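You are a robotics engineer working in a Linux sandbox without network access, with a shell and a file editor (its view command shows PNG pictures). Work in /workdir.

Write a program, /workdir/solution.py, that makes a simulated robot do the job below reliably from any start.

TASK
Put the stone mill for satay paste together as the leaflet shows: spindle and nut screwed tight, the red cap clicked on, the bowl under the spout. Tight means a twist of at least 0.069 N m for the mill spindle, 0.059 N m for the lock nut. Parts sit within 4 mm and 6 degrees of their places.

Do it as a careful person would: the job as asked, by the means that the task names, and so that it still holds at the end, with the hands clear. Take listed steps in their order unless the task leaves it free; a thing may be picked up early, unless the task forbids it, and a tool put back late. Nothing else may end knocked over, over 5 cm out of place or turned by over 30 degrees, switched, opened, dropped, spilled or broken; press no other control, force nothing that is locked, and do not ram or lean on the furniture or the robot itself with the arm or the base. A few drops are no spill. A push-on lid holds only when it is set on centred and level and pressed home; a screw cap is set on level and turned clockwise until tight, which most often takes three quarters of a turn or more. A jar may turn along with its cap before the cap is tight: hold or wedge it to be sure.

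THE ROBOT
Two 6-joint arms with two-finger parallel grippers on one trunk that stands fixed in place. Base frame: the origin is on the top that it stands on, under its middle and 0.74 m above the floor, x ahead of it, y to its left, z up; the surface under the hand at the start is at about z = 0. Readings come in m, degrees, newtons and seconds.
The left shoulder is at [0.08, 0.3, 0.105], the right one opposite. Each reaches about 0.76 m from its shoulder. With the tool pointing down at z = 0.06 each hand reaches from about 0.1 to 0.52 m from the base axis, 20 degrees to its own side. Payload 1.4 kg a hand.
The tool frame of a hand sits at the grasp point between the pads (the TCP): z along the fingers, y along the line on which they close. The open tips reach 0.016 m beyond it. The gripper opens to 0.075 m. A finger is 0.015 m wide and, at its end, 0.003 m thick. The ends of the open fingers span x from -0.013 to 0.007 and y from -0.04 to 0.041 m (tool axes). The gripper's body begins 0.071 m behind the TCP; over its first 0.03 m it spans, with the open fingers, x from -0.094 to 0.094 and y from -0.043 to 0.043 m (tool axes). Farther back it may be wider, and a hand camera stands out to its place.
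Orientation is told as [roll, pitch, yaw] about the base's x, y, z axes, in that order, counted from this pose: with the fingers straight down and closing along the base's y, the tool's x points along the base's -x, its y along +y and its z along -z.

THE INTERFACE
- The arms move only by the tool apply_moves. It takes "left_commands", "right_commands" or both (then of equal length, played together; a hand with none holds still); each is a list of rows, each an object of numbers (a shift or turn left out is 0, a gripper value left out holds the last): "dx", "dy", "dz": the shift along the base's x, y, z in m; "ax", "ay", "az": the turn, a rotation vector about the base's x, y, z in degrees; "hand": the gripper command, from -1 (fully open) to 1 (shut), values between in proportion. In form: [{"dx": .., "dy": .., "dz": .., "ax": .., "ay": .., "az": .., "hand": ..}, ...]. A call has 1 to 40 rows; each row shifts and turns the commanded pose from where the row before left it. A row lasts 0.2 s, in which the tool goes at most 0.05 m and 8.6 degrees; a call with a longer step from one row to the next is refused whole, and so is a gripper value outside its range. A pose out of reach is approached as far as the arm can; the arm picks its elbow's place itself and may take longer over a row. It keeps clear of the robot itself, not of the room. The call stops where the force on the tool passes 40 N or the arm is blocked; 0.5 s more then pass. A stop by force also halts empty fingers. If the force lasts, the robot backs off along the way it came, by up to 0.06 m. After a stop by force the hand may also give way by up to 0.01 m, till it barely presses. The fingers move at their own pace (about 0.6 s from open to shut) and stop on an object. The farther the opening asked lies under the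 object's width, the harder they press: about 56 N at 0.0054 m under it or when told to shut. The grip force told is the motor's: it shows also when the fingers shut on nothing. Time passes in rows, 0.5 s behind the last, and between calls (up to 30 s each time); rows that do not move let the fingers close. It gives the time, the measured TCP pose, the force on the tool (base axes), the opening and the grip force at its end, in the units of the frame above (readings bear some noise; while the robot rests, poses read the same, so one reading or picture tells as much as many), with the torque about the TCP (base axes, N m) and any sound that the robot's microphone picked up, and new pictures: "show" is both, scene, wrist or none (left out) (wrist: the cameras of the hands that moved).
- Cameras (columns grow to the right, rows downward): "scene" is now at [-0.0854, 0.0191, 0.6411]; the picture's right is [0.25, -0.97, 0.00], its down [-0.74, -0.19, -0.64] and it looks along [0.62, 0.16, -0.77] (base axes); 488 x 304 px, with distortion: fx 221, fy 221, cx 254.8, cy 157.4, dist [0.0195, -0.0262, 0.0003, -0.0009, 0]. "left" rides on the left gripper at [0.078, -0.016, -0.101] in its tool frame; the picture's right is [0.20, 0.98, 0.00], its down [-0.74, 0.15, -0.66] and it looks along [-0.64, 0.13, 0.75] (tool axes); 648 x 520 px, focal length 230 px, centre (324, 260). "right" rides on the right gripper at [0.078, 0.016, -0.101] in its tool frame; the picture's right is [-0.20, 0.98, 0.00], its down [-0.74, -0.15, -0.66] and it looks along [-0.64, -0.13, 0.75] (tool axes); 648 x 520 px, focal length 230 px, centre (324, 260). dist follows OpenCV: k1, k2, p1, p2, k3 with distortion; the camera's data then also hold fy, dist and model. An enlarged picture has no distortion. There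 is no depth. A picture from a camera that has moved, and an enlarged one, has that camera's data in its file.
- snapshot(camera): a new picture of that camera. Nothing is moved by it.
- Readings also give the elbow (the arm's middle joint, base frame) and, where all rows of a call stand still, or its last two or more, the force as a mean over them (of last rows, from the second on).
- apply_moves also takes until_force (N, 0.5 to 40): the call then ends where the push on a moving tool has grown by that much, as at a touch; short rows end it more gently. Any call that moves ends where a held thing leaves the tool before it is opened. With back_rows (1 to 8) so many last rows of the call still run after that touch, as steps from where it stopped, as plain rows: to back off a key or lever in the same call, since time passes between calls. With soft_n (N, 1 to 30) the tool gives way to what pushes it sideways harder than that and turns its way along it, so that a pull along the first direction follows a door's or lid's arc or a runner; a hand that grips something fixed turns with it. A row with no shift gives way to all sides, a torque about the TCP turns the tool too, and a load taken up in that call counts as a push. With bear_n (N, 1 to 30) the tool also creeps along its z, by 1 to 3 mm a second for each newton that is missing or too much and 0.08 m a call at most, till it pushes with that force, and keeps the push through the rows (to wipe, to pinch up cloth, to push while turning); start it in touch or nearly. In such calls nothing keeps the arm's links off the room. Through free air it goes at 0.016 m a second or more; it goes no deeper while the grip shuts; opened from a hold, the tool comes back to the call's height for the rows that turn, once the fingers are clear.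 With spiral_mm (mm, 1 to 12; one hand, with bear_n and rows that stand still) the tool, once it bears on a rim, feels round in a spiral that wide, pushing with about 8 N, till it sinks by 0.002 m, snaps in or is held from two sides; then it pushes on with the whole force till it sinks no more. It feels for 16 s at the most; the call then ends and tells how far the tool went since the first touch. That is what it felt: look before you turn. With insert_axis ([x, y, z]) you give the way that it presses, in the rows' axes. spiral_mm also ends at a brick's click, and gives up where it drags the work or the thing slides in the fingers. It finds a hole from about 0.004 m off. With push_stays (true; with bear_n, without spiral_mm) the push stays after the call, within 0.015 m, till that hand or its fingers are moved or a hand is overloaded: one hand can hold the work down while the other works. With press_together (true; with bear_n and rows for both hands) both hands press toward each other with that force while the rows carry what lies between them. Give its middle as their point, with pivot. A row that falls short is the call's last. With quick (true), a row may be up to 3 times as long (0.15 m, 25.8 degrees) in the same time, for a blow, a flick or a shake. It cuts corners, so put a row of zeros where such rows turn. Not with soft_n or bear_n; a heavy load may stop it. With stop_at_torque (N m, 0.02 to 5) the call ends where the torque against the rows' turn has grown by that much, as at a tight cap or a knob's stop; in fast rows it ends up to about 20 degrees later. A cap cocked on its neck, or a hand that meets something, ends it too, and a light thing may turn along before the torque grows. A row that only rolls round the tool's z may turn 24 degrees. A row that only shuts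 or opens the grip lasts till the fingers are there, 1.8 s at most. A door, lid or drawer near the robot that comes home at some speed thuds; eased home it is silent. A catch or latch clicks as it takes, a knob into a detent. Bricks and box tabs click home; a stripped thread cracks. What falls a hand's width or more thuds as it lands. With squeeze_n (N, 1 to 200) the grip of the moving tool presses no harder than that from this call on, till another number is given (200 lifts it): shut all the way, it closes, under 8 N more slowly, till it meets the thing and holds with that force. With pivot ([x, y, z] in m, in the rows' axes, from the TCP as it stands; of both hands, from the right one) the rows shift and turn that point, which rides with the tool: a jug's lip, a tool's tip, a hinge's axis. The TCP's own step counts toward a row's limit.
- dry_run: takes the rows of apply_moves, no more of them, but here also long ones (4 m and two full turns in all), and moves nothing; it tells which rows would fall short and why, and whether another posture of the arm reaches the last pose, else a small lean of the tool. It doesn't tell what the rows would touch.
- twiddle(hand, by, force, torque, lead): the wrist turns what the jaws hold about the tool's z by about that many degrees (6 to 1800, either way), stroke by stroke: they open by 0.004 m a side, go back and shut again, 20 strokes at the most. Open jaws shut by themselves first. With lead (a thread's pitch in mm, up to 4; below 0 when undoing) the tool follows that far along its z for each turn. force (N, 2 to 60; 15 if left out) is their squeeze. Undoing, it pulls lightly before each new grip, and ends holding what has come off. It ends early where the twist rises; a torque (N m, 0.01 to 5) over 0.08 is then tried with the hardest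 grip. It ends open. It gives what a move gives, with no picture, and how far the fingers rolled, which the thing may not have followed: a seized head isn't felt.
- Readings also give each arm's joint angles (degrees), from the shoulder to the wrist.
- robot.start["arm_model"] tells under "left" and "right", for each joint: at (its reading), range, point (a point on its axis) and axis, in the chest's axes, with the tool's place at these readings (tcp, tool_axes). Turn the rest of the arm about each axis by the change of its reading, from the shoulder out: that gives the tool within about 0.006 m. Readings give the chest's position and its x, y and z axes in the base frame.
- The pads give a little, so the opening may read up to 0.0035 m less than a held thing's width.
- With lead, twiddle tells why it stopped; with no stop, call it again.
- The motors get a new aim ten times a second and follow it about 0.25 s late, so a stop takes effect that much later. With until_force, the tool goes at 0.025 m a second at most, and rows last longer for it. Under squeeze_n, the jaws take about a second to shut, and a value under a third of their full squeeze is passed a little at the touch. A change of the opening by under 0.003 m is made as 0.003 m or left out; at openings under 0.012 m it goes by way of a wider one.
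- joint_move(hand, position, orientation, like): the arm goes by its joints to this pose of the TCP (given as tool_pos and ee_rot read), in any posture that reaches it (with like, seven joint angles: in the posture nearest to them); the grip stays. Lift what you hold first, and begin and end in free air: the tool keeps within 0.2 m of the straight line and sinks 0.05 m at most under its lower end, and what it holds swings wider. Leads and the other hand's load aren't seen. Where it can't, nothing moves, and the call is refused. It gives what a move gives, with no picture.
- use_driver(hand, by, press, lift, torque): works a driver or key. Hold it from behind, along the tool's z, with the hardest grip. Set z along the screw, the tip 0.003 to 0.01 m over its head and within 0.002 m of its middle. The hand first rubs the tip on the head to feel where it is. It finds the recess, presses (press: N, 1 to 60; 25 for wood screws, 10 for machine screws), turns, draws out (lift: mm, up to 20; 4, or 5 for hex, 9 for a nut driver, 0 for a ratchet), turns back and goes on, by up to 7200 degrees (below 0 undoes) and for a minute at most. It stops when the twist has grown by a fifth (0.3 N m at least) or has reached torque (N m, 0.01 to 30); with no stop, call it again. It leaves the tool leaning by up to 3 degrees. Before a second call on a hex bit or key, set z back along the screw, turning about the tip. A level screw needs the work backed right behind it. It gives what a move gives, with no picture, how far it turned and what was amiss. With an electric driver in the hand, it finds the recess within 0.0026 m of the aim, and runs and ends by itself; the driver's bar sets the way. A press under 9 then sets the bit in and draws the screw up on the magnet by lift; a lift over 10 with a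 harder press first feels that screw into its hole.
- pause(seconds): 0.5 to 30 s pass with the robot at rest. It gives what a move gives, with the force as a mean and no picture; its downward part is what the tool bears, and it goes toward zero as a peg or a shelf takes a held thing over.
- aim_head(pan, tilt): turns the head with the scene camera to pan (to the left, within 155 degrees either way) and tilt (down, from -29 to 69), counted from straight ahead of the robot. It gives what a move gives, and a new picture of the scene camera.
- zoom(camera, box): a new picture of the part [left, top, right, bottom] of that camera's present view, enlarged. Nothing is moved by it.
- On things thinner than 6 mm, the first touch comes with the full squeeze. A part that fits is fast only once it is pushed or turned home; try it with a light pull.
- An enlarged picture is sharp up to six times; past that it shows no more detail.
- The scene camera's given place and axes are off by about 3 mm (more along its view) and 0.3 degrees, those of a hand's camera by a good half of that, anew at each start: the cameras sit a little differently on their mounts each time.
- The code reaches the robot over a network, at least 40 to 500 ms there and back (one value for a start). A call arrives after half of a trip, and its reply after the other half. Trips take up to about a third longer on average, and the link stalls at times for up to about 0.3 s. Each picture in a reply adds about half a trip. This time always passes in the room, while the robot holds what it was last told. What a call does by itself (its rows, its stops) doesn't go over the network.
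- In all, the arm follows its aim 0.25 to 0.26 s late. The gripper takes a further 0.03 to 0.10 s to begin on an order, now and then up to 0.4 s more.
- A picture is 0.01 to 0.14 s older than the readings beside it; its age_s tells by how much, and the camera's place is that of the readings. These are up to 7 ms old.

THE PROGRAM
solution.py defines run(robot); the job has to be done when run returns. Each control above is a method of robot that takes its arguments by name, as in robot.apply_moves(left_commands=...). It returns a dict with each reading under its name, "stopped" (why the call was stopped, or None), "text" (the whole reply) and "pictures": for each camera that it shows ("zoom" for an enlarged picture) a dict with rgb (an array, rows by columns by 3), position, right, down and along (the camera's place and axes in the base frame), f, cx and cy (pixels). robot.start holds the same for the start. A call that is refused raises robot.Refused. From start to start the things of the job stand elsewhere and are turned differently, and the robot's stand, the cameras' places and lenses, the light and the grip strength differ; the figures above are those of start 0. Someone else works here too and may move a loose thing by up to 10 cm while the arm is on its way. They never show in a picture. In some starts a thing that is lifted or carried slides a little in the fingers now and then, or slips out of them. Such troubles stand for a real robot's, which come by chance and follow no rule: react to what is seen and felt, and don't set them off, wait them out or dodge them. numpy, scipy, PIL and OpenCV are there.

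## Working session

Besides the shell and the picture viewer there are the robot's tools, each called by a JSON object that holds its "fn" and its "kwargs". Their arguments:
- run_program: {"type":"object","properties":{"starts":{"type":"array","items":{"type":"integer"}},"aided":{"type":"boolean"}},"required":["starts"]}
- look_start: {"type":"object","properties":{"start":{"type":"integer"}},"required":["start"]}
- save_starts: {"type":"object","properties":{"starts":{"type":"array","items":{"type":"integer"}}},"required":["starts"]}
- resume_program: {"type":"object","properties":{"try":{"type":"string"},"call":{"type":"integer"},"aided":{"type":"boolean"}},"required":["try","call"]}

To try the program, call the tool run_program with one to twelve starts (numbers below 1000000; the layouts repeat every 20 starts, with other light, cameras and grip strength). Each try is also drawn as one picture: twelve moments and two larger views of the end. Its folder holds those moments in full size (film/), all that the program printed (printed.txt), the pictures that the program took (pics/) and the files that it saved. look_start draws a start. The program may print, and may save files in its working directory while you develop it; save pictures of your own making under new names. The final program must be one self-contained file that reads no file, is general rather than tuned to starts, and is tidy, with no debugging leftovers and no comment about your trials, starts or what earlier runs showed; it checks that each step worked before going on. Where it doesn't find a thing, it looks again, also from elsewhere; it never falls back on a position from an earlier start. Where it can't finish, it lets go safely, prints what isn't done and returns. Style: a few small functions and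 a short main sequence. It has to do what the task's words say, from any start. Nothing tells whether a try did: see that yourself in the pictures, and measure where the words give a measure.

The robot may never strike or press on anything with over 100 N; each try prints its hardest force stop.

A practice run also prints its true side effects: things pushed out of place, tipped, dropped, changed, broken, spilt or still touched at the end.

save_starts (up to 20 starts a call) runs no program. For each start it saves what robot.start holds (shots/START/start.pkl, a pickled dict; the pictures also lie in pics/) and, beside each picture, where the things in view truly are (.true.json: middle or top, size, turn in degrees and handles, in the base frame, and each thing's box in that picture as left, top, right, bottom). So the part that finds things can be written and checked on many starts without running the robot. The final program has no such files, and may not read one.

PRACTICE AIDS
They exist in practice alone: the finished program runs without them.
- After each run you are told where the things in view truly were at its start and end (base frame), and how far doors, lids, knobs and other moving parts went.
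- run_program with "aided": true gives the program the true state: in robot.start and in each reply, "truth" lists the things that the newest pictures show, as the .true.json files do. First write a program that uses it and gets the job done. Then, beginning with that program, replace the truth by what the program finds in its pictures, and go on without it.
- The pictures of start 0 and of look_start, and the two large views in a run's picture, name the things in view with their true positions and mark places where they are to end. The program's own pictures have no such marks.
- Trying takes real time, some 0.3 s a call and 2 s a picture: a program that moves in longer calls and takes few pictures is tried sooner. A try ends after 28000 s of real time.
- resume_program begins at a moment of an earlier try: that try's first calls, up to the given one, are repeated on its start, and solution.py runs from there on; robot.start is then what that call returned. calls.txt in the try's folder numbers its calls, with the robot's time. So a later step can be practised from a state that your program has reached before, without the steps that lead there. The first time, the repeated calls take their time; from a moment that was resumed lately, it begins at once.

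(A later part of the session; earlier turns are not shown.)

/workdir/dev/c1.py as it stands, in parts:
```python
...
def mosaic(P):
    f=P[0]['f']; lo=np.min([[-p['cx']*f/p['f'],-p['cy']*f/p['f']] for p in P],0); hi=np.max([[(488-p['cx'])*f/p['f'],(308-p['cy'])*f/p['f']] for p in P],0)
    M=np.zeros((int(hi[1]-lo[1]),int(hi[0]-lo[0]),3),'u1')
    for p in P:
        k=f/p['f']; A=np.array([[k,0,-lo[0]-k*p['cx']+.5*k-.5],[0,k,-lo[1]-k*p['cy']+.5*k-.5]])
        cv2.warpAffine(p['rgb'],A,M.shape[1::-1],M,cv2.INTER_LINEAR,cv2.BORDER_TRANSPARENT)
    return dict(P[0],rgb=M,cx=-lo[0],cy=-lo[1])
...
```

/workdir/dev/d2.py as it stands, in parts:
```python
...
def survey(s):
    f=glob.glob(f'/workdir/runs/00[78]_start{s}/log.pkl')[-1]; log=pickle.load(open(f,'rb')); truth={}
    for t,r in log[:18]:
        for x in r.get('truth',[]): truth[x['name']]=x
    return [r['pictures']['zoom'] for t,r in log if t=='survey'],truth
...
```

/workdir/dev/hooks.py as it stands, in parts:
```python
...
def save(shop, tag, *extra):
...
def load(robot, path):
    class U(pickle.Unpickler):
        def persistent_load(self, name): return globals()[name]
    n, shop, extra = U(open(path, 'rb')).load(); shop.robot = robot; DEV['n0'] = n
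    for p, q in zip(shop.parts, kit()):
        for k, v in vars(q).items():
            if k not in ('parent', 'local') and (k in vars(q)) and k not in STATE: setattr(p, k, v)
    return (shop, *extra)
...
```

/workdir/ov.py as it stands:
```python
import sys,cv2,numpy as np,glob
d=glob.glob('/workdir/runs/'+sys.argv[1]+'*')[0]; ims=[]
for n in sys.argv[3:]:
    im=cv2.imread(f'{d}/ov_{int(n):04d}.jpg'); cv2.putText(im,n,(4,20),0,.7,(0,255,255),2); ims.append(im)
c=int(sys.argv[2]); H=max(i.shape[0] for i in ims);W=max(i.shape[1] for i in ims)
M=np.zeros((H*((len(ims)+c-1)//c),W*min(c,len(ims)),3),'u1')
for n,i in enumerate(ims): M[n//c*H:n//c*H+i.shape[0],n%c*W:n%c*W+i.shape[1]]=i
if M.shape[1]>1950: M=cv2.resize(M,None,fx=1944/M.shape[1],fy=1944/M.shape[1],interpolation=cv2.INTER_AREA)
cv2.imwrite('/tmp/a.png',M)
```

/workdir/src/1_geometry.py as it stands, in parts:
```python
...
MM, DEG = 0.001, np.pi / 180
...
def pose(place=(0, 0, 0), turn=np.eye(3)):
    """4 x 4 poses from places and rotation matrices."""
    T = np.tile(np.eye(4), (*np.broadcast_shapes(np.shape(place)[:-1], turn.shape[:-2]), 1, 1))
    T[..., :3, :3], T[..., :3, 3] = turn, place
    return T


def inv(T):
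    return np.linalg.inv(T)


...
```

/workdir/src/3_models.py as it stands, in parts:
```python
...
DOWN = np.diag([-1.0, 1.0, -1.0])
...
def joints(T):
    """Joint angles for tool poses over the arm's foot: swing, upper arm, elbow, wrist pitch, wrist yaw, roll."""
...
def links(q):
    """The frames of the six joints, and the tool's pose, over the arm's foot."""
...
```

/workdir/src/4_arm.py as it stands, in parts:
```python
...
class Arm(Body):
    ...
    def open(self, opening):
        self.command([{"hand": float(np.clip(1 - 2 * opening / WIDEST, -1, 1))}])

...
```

```bash
cd /workdir && cat > dev/e1.py <<'E'
from d2 import *
from c1 import mosaic
P,t=survey(12); m=mosaic(P); print(m['rgb'].shape)
Image.fromarray((255*(m['rgb']/255)**.8).astype('u1')).resize((1500,int(1500*m['rgb'].shape[0]/m['rgb'].shape[1]))).save('/tmp/a.png')
for k,v in t.items(): print(k,{a:b for a,b in v.items() if a not in('name','box')})
E
python3 dev/e1.py
```

```text
(836, 1857, 3)
brass bearing ring {'centre': [0.274, 0.235, 0.019], 'size': [0.026, 0.026, 0.005], 'yaw': -90.0, 'tilt': 0, 'foot_top_z': [0.016, 0.021]}
upper millstone {'centre': [0.407, 0.292, 0.034], 'size': [0.094, 0.094, 0.049], 'yaw': 86.0, 'tilt': 0, 'foot_top_z': [0.009, 0.058]}
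crank arm {'centre': [0.317, -0.204, 0.044], 'size': [0.122, 0.028, 0.069], 'yaw': 137.0, 'tilt': 0, 'foot_top_z': [0.009, 0.078]}
drive peg {'centre': [0.463, 0.191, 0.036], 'size': [0.016, 0.016, 0.053], 'yaw': -110.0, 'tilt': 0, 'foot_top_z': [0.009, 0.062]}
white washer {'centre': [0.274, 0.17, 0.018], 'size': [0.025, 0.025, 0.004], 'yaw': -90.0, 'tilt': 0, 'foot_top_z': [0.016, 0.02]}
crank grip {'centre': [0.538, -0.23, 0.033], 'size': [0.024, 0.024, 0.048], 'yaw': -24.0, 'tilt': 0, 'foot_top_z': [0.009, 0.057]}
feed hopper {'centre': [0.431, 0.478, 0.03], 'size': [0.038, 0.038, 0.06], 'yaw': -41.0, 'tilt': 0, 'foot_top_z': [0.0, 0.06]}
small blue bowl {'centre': [0.516, -0.161, 0.025], 'size': [0.056, 0.056, 0.032], 'yaw': 113.0, 'tilt': 0, 'foot_top_z': [0.009, 0.041]}
lock nut {'centre': [0.145, 0.149, 0.007], 'size': [0.027, 0.027, 0.014], 'yaw': 54.0, 'tilt': 0, 'foot_top_z': [0.0, 0.014]}
grip cap {'centre': [0.217, 0.034, 0.016], 'size': [0.018, 0.018, 0.014], 'yaw': -125.0, 'tilt': 0, 'foot_top_z': [0.009, 0.023]}
stone mill base {'centre': [0.414, 0.03, 0.054], 'size': [0.27, 0.17, 0.09], 'yaw': -90.0, 'tilt': 0, 'foot_top_z': [0.009, 0.099]}
stone mill board {'centre': [0.374, 0.035, 0.014], 'size': [0.82, 0.34, 0.027], 'yaw': -90.0, 'tilt': 0, 'foot_top_z': [0.0, 0.027]}
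stone mill leaflet {'centre': [0.669, 0.035, 0.133], 'size': [0.42, 0.193, 0.265], 'yaw': -90.0, 'tilt': 0, 'foot_top_z': [0.0, 0.265]}
mill spindle {'centre': [0.474, 0.395, 0.055], 'size': [0.012, 0.012, 0.092], 'yaw': -90.0, 'tilt': 0, 'foot_top_z': [0.009, 0.101]}
```

View /tmp/a.png

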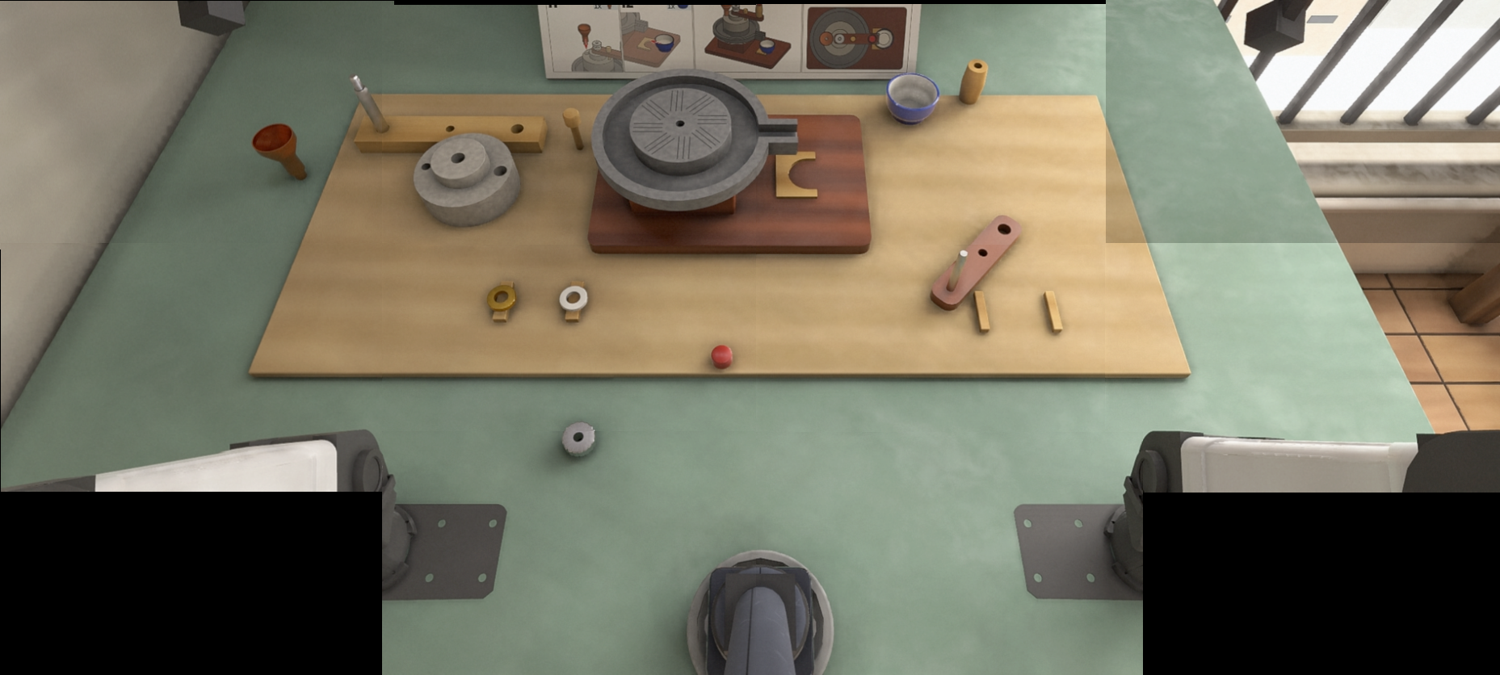

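```bash
cd /workdir && cat runs/010_start12/printed.txt; cat runs/010_start12/calls.txt | head -12; python3 - <<'E'
import pickle
f=open('runs/010_start12/tape.pkl','rb'); s=pickle.load(f)
for i in range(8):
    n,k,r=pickle.load(f)
    if i in (1,4,7): print(n,{a:b for a,b in k.items()} if len(str(k))<200 else '', r['text'][:1500])
E
```

```text
1 1.0 s apply_moves
2 4.4 s apply_moves
3 5.4 s apply_moves
4 8.7 s apply_moves
5 9.9 s aim_head
6 10.0 s zoom
7 14.8 s apply_moves
8 14.8 s snapshot
9 15.3 s zoom
10 20.1 s apply_moves
11 20.2 s snapshot
12 20.4 s zoom
apply_moves {'left_commands': [{}, {}, {}, {}, {}], 'bear_n': 6, 'spiral_mm': 3, 'insert_axis': [0, 0, -1]} clock: 110.2
left_tool_pos: [0.416, 0.0837, 0.1459]
left_ee_rot: [-1.1, -25.8, -29.2]
left_contact_force: [-4.1, 1.0, 9.5]
left_mean force: [-2.18, 0.63, 7.95]
left_moment: [0.16, -0.02, -0.05]
left_opening: 0.0109
left_gripper_force: 37.0
left_joint angles: [31.0, 17.8, 0.0, 80.3, 56.1, 89.7, 1.6]
left_elbow: [0.1459, 0.2482, 0.3559]
right_tool_pos: [0.3951, -0.3261, 0.4167]
right_ee_rot: [11.4, -78.3, -14.9]
right_contact_force: [-0.5, 0.5, 0.4]
right_mean force: [0.22, 0.32, 0.35]
right_moment: [0.02, 0.01, -0.02]
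right_opening: 0.075
right_gripper_force: 0.1
right_joint angles: [-6.1, -23.5, 0.0, 87.7, 37.3, 87.2, 1.8]
right_elbow: [-0.025, -0.2909, 0.3469]
left joints allow a turn about the tool's z of: [120.0, -120.0]
the left tool went since the first touch: [0.0004, -0.0001, -0.0004]
chest position: [-0.0, -0.0, 0.1051]
chest axes: [[1.0, 0.0, 0.0001], [0.0, 1.0, 0.0], [-0.0001, 0.0, 1.0]]
head pan, tilt: [0.0, 54.9]
apply_moves  clock: 112.9
left_tool_pos: [0.4159, 0.0824, 0.1482]
left_ee_rot: [-1.9, -24.7, -86.8]
left_contact_force: [-3.6, 2.9, 9.3]
left_moment: [-0.05, 0.61, 0.07]
left_opening: 0.0112
left_gripper_force: 37.8
left_joint angles: [27.6, 28.1, 0.0, 63.8, 76.6, 67.9, -57.4]
left_elbow: [0.1879, 0.2332, 0.338]
right_tool_pos: [0.395, -0.3261, 0.4167]
right_ee_rot: [11.4, -78.3, -14.9]
right_contact_force: [0.3, 1.3, -0.2]
right_moment: [-0.01, -0.01, -0.02]
right_opening: 0.075
right_gripper_force: 0.1
right_joint angles: [-6.1, -23.5, 0.0, 87.7, 37.3, 87.2, 1.8]
right_elbow: [-0.025, -0.2909, 0.3469]
left joints allow a turn about the tool's z of: [50.0, -180.0]
chest position: [-0.0, -0.0, 0.1051]
chest axes: [[1.0, 0.0, 0.0001], [0.0, 1.0, 0.0], [-0.0001, 0.0, 1.0]]
head pan, tilt: [0.0, 54.9]
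apply_moves {'left_commands': [{'hand': 0.4666666666666667}]} clock: 114.3
left_tool_pos: [0.4157, 0.0828, 0.1206]
left_ee_rot: [-4.4, -22.1, -87.3]
left_contact_force: [-1.8, 0.3, -0.3]
left_mean force: [-1.31, 0.83, 3.08]
left_moment: [-0.02, 0.08, 0.05]
left_opening: 0.0201
left_gripper_force: 0.0
left_joint angles: [28.0, 31.0, 0.0, 65.3, 75.9, 68.8, -58.7]
left_elbow: [0.1982, 0.2269, 0.3312]
right_tool_pos: [0.395, -0.3261, 0.4167]
right_ee_rot: [11.4, -78.3, -14.9]
right_contact_force: [0.9, 1.1, -0.1]
right_mean force: [0.12, 0.07, 0.18]
right_moment: [0.04, 0.03, -0.02]
right_opening: 0.075
right_gripper_force: 0.1
right_joint angles: [-6.1, -23.5, 0.0, 87.7, 37.3, 87.2, 1.8]
right_elbow: [-0.025, -0.2909, 0.3469]
left joints allow a turn about the tool's z of: [50.0, -180.0]
chest position: [-0.0, -0.0, 0.1051]
chest axes: [[1.0, 0.0, 0.0], [0.0, 1.0, 0.0], [0.0, 0.0, 1.0]]
head pan, tilt: [0.0, 54.9]
```

```bash
cd /workdir && cat > dev/e2.py <<'E'
from d2 import *
def tape(run):
    f=open(f'/workdir/runs/{run}/tape.pkl','rb'); s=pickle.load(f); L=[]
    while 1:
        try: L.append(pickle.load(f))
        except EOFError: return s,L
def tool(r,h):
    return pose(r[h+'_tool_pos'],Rotation.from_euler('xyz',r[h+'_ee_rot'],degrees=True).as_matrix()@DOWN)
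def jac(q):
    fr=np.array(links(q)); ax=fr[range(6),:3,(2,1,1,1,0,2)]*np.array([1,-1,-1,-1,1,1])[:,None]
    return np.c_[np.cross(ax,fr[-1][:3,3]-fr[:6,:3,3]),ax].T
if __name__=='__main__':
  s,L=tape('009_start12')
  for h in ('left','right'):
    foot=pose((*s['arm_model'][h]['point'][0][:2],0)); print(s[h+'_tool_pos'],s[h+'_ee_rot'],s[h+'_contact_force'])
    C=tool(s,h); X=[];Y=[]
    for n,k,r in L:
        if n=='apply_moves' and h+'_commands' in k:
            for row in k[h+'_commands']:
                C=pose(C[:3,3]+[row.get(x,0) for x in('dx','dy','dz')],Rotation.from_rotvec([row.get(x,0) for x in('ax','ay','az')],degrees=True).as_matrix()@C[:3,:3])
            T=tool(r,h); q=joints(inv(foot)@T); qc=joints(inv(foot)@C); W=np.r_[r[h+'_contact_force'],r[h+'_moment']]
            tau=-jac(q).T@W; X.append((qc-q)/DEG);Y.append(tau)
            print((C[:3,3]-T[:3,3])*1e3,W[:3],(qc-q)/DEG,tau,r['stopped'] or '')
E
python3 dev/e2.py
```

```text
[0.3948, 0.2962, 0.1104] [-0.3, 2.0, 0.1] [0.5, 0.2, 0.9]
[ 0.5 -0.4  3.9] [ 3.7 -0.2  2.1] [-0.06 -0.76  1.94 -1.58 -0.01 -0.06] [-0.02 -0.48 -1.11 -0.75  0.    0.08] 
[ 0.8 -0.5  4.4] [0.8 0.8 3.8] [-0.16 -0.76  1.67 -0.91  0.15 -0.07] [-0.21 -0.82 -1.41 -0.79 -0.08 -0.04] 
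[-0.12 -0.7   0.72] [ 0.3 -0.6  1. ] [-0.03 -0.84  1.15 -1.11 -0.14 -0.1 ] [ 0.14 -0.23 -0.45 -0.26  0.06 -0.03] 
[1.17 0.21 1.84] [-0.3  1.2  0.3] [ 0.25 -1.    1.76 -1.46 -0.17 -0.13] [-0.21 -0.17  0.11  0.24 -0.11 -0.1 ] 
[ 1.13 -1.11  4.36] [-1.4  0.7 -0.9] [-0.07 -0.39  1.46 -0.86 -0.06  0.03] [ 0.01  0.17  0.51  0.38 -0.04  0.02] 
[-0.13  1.94  4.48] [-0.5 -0.7  0.4] [ 0.3  -0.55  1.51 -0.9   0.13 -0.36] [ 0.28 -0.29 -0.19 -0.02  0.14 -0.02] 
[0.07 0.74 3.88] [-1.5 -0.2 -1.3] [ 0.1  -0.58  1.46 -0.92  0.07 -0.11] [ 0.01 -0.01  0.48  0.44 -0.03 -0.05] 
[0.39 0.94 2.44] [-1.4 -0.5 -0.3] [ 0.14 -0.79  1.77 -1.59 -0.06 -0.02] [0.06 0.12 0.46 0.4  0.04 0.03] 
[0.88 0.26 0.39] [-3.8 -0.8 -0.2] [ 0.   -0.79  1.32 -1.17  0.    0.04] [-0.    0.06  1.    0.86  0.05  0.01] 
[-0.32 -0.71  0.53] [-0.1  0.3  0.8] [-0.16 -0.58  1.1  -1.29  0.18  0.08] [-0.14 -0.29 -0.21 -0.01 -0.04  0.  ] 
[ 0.37 -1.19  2.78] [-1.6 -1.5 -1.7] [-0.33 -0.4   1.3  -1.38  0.46 -0.17] [0.44 0.65 0.95 0.47 0.16 0.07] 
[ 0.86 -0.86  4.93] [-1.7 -0.5 -1.5] [-0.22 -0.16  1.37 -1.34  0.27 -0.26] [ 0.08  0.59  0.88  0.46  0.05 -0.01] 
[ 1.25 -0.84  6.88] [ 0.2  0.7 -0.2] [-0.19  0.04  1.49 -1.39  0.21 -0.41] [-0.25  0.08 -0.03 -0.07 -0.09 -0.04] 
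[ 0.24 -0.71  5.53] [4.2 1.3 0.1] [-0.1   0.18  0.99 -1.07  0.1  -0.42] [-0.1  -0.06 -1.13 -1.   -0.07 -0.08] 
[-0.49 -1.44 -0.01] [3.3 1.9 1.1] [-0.14 -0.37  0.67 -0.93  0.05 -0.5 ] [-0.42 -0.49 -1.28 -0.83 -0.17 -0.11] 
[ 0.39 -2.06  1.75] [ 4.2 -0.2  1.4] [-0.29 -0.3   0.94 -1.1   0.16 -0.59] [ 0.44 -0.68 -1.53 -0.97  0.19  0.08] 
[ 1.36 -1.69  3.41] [-1.3 -0.5 -0.6] [-0.29 -0.22  1.15 -1.12  0.21 -0.56] [0.09 0.3  0.58 0.35 0.04 0.02] 
[ 1.03 -0.91  4.97] [-1.5  0.1 -1.5] [-0.22 -0.15  1.42 -1.5   0.18 -0.08] [-0.14  0.64  0.85  0.4  -0.06 -0.06] 
[ 0.61 -1.34  4.13] [1.  0.  0.2] [-0.25 -0.12  1.18 -1.34  0.12  0.03] [ 0.1  -0.16 -0.38 -0.28  0.02 -0.01] 
[ 0.18 -1.76  3.79] [ 0.  -0.7  2.3] [-0.28  0.04  0.88 -1.12  0.09  0.04] [ 0.23 -0.86 -0.6  -0.04  0.11  0.09] 
[-0.12 -0.67  3.63] [ 1.   0.3 -0.6] [-0.07  0.04  0.84 -1.09 -0.04  0.02] [-0.06  0.23 -0.09 -0.18 -0.02  0.02] 
[-0.31  0.12  3.38] [-1.4 -0.2 -0.4] [ 0.09  0.03  0.8  -1.04 -0.16 -0.03] [-0.13  0.22  0.53  0.35 -0.07  0.06] 
[-0.21 -0.29  3.22] [-4.9 -2.4 -1. ] [-0.07  0.03  0.76 -0.99  0.13 -0.12] [0.56 0.58 1.78 1.25 0.16 0.02] 
[-0.11 -0.29  3.12] [ 0.  -0.1 -0.2] [-0.03 -0.    0.78 -0.98  0.01 -0.08] [ 0.05  0.08  0.07  0.01  0.01 -0.01] 
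[ 3.25  0.55 10.06] [-0.4 -0.3 -3.1] [-0.03  0.05  2.01 -1.07  0.02 -0.01] [0.01 1.2  1.01 0.23 0.   0.08] 
[ 2.24 -2.2   3.36] [ 3.  -2.3  2.9] [-0.05 -1.15  2.44 -1.32 -0.05 -0.27] [ 0.17 -0.81 -1.44 -1.01  0.02  0.01] 
[ 1.58 -2.91  4.05] [ 1.7 -1.4  1.1] [-0.14 -0.65  1.8  -0.86 -0.16 -0.29] [ 0.15 -0.26 -0.68 -0.52  0.04 -0.01] 
[ 1.91 -3.01  5.45] [ 0.2  0.2 -1.6] [-0.07 -0.33  1.59 -0.54 -0.31 -0.17] [-0.1   0.61  0.44  0.04 -0.08 -0.04] 
[ 1.44 -2.62  8.05] [-0.5  0.4 -2.2] [-0.05 -0.3   2.14 -1.1  -0.36 -0.09] [-0.    0.81  0.75  0.24  0.01 -0.03] 
[ 0.88 -2.52  8.45] [-4.6  1.8 -3.4] [-0.06 -0.19  2.07 -1.13 -0.44  0.05] [0.34 0.99 1.85 1.26 0.08 0.03] 
[ 1.21 -1.53  8.65] [-0.1 -0.8 -0.5] [-0.07 -0.24  2.21 -1.31 -0.05  0.  ] [ 0.28  0.22  0.09 -0.05  0.07  0.04] 
[ 1.35 -0.83  7.25] [ 0.5  0.3 -0.1] [-0.13 -0.43  2.22 -1.42  0.32  0.01] [-0.24  0.07 -0.   -0.04 -0.08  0.  ] 
[ 2.62 -0.1   6.31] [-3.2  3.2 -3.7] [ 0.1  -0.26  1.7  -0.87  0.17  0.09] [-0.35  1.2   1.92  1.2  -0.11 -0.12] 
[ 2.29 -0.66  6.58] [ 2.8 -2.4 -0.1] [ 0.02 -0.37  1.93 -1.08  0.15  0.06] [ 0.24  0.26 -0.64 -0.83  0.09  0.04] 
[ 1.96 -1.23  7.14] [ 0.6 -0.8  0.4] [-0.02 -0.39  2.09 -1.21  0.05 -0.02] [ 0.16 -0.08 -0.27 -0.21  0.06  0.01] 
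[ 2.03 -0.3   7.6 ] [-2.6  1.5 -2.3] [ 0.14 -0.41  2.24 -1.44 -0.08 -0.01] [ 0.1   0.78  1.29  0.85  0.05 -0.06] 
[ 1.6  -0.96  6.36] [ 2.9 -3.2  0.4] [-0.   -0.46  2.05 -1.29  0.06 -0.19] [ 0.43  0.04 -0.94 -1.03  0.19  0.14] 
[ 1.07 -1.63  5.33] [ 1.4 -1.4  0.8] [-0.11 -0.48  1.86 -1.17  0.05 -0.24] [ 0.15 -0.19 -0.59 -0.47  0.07  0.08] 
[ 2.03 -1.06  5.75] [-4.3  1.6 -2.7] [ 0.02 -0.48  1.93 -1.12  0.02 -0.11] [ 0.43  0.85  1.69  1.21  0.18 -0.03] 
[ 2.89 -0.6   6.08] [ 0.4 -0.1 -0.9] [ 0.1  -0.49  2.   -1.06  0.06  0.06] [-0.03  0.41  0.23 -0.01 -0.04 -0.03] 
[ 3.26 -0.84  6.41] [-2.4  1.4 -2.5] [ 0.06 -0.49  2.05 -0.99  0.16  0.11] [0.   0.85 1.28 0.78 0.01 0.02] 
[0.3974, -0.2968, 0.1165] [0.2, 2.1, -0.1] [-0.6, 0.6, 0.3]
[-5.3 -0.5 14. ] [-2.1  0.  -1.2] [-0.09 -1.61  5.23 -5.72  0.02  0.01] [ 0.01  0.18  0.53  0.32  0.03 -0.02] 
[ 1.7 -0.4 11.9] [1.  0.4 3.7] [ 0.08 -2.33  5.06 -2.93 -0.27  0.13] [-0.16 -0.82 -1.41 -0.85 -0.07  0.  ] 
[-0.31 -0.33  8.09] [-1.   0.  -0.5] [ 0.   -1.48  4.03 -3.55  0.04 -0.17] [-0.23  0.04  0.21  0.14 -0.06 -0.06] 
[ 1.27 -0.04 10.8 ] [-3.  -2.2 -2.7] [-0.14 -4.01  9.76 -6.21  0.18 -0.38] [-0.14  0.81  1.22  1.01 -0.   -0.14] 
[ 0.02  0.79 13.58] [2.6 2.9 2.6] [-0.02 -2.79  8.02 -5.34  0.16  0.16] [ 0.1  -0.83 -1.32 -1.09  0.09 -0.08] 
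[ 0.3  -0.44 12.26] [1.  2.1 3.7] [-0.12 -1.79  4.38 -2.47  0.18 -0.27] [-0.68 -0.95 -1.53 -0.93 -0.32 -0.15] 
```

```bash
cd /workdir && grep ' see ' runs/009_start12/log.txt | cut -c1-120 | tail -22; python3 ov.py 009_start12 3 $(grep ' see .* spindle' runs/009_start12/log.txt | cut -d' ' -f1 | sed -n '1p;3p;4p;7p;8p;9p')
```

```text
25 45s see right f665 fingers 0.84 [-0.01  0.   -0.02  0.   -0.01 -0.  ] 
29 56s see left f230 mill 0.00 [ 0.  0.  0. -0.  0.  0.] MISS
29 56s see left f230 board 0.87 [-0.48  1.69 -0.66 -0.13  0.18 -0.1 ] 
30 56s see left f700 spindle 0.72 [ 0.17  0.94  0.4  -0.23  0.37 -0.02] 
37 62s see left f700 spindle 0.62 [ 1.82  0.62 -0.35  0.01 -0.03  0.05] 
44 67s see left f684 spindle 0.61 [-1.77  0.14  0.49  0.03 -0.   -0.04] 
50 73s see left f230 mill 0.00 [ 0. -0.  0.  0. -0.  0.] MISS
50 73s see left f230 board 0.92 [-0.04 -0.56  0.56 -0.22  0.03  0.  ] 
51 73s see left f687 spindle 0.49 [-0.09  1.03  0.01  1.58  0.15  0.  ] 
53 78s see left f230 mill 0.83 [ 1.4  -1.42  0.34 -0.06 -0.31 -0.1 ] 
53 78s see left f230 board 0.88 [ 0.23  0.08 -0.06 -0.01 -0.13 -0.08] 
54 78s see left f694 spindle 0.50 [-0.    0.    0.04  0.11  0.05 -0.  ] 
61 83s see left f230 mill 0.81 [-0.7   0.59  0.09  0.07  0.02  0.09] 
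61 83s see left f230 board 0.87 [-0.02  0.03  0.03 -0.02 -0.02  0.02] 
62 83s see left f694 spindle 0.51 [-0.01 -0.01  0.02  0.05  0.04 -0.  ] 
69 88s see left f230 mill 0.82 [-0.95  1.    0.09  0.11  0.03  0.13] 
69 88s see left f230 board 0.88 [ 0.01  0.02  0.02 -0.04 -0.02  0.04] 
70 88s see left f694 spindle 0.45 [-0.    0.01  0.01  0.04  0.02 -0.  ] 
74 91s see left f230 mill 0.81 [-0.22 -0.15 -0.13 -0.    0.01  0.01] 
74 91s see left f230 board 0.88 [ 0.01 -0.01 -0.04 -0.04 -0.01 -0.01] 
75 91s see left f694 spindle 0.47 [-0.    0.01  0.01  0.02  0.01  0.  ] 
76 91s see scene f1259 spindle 0.39 [ 0.  0.  0. -0.  0. -0.] MISS
```

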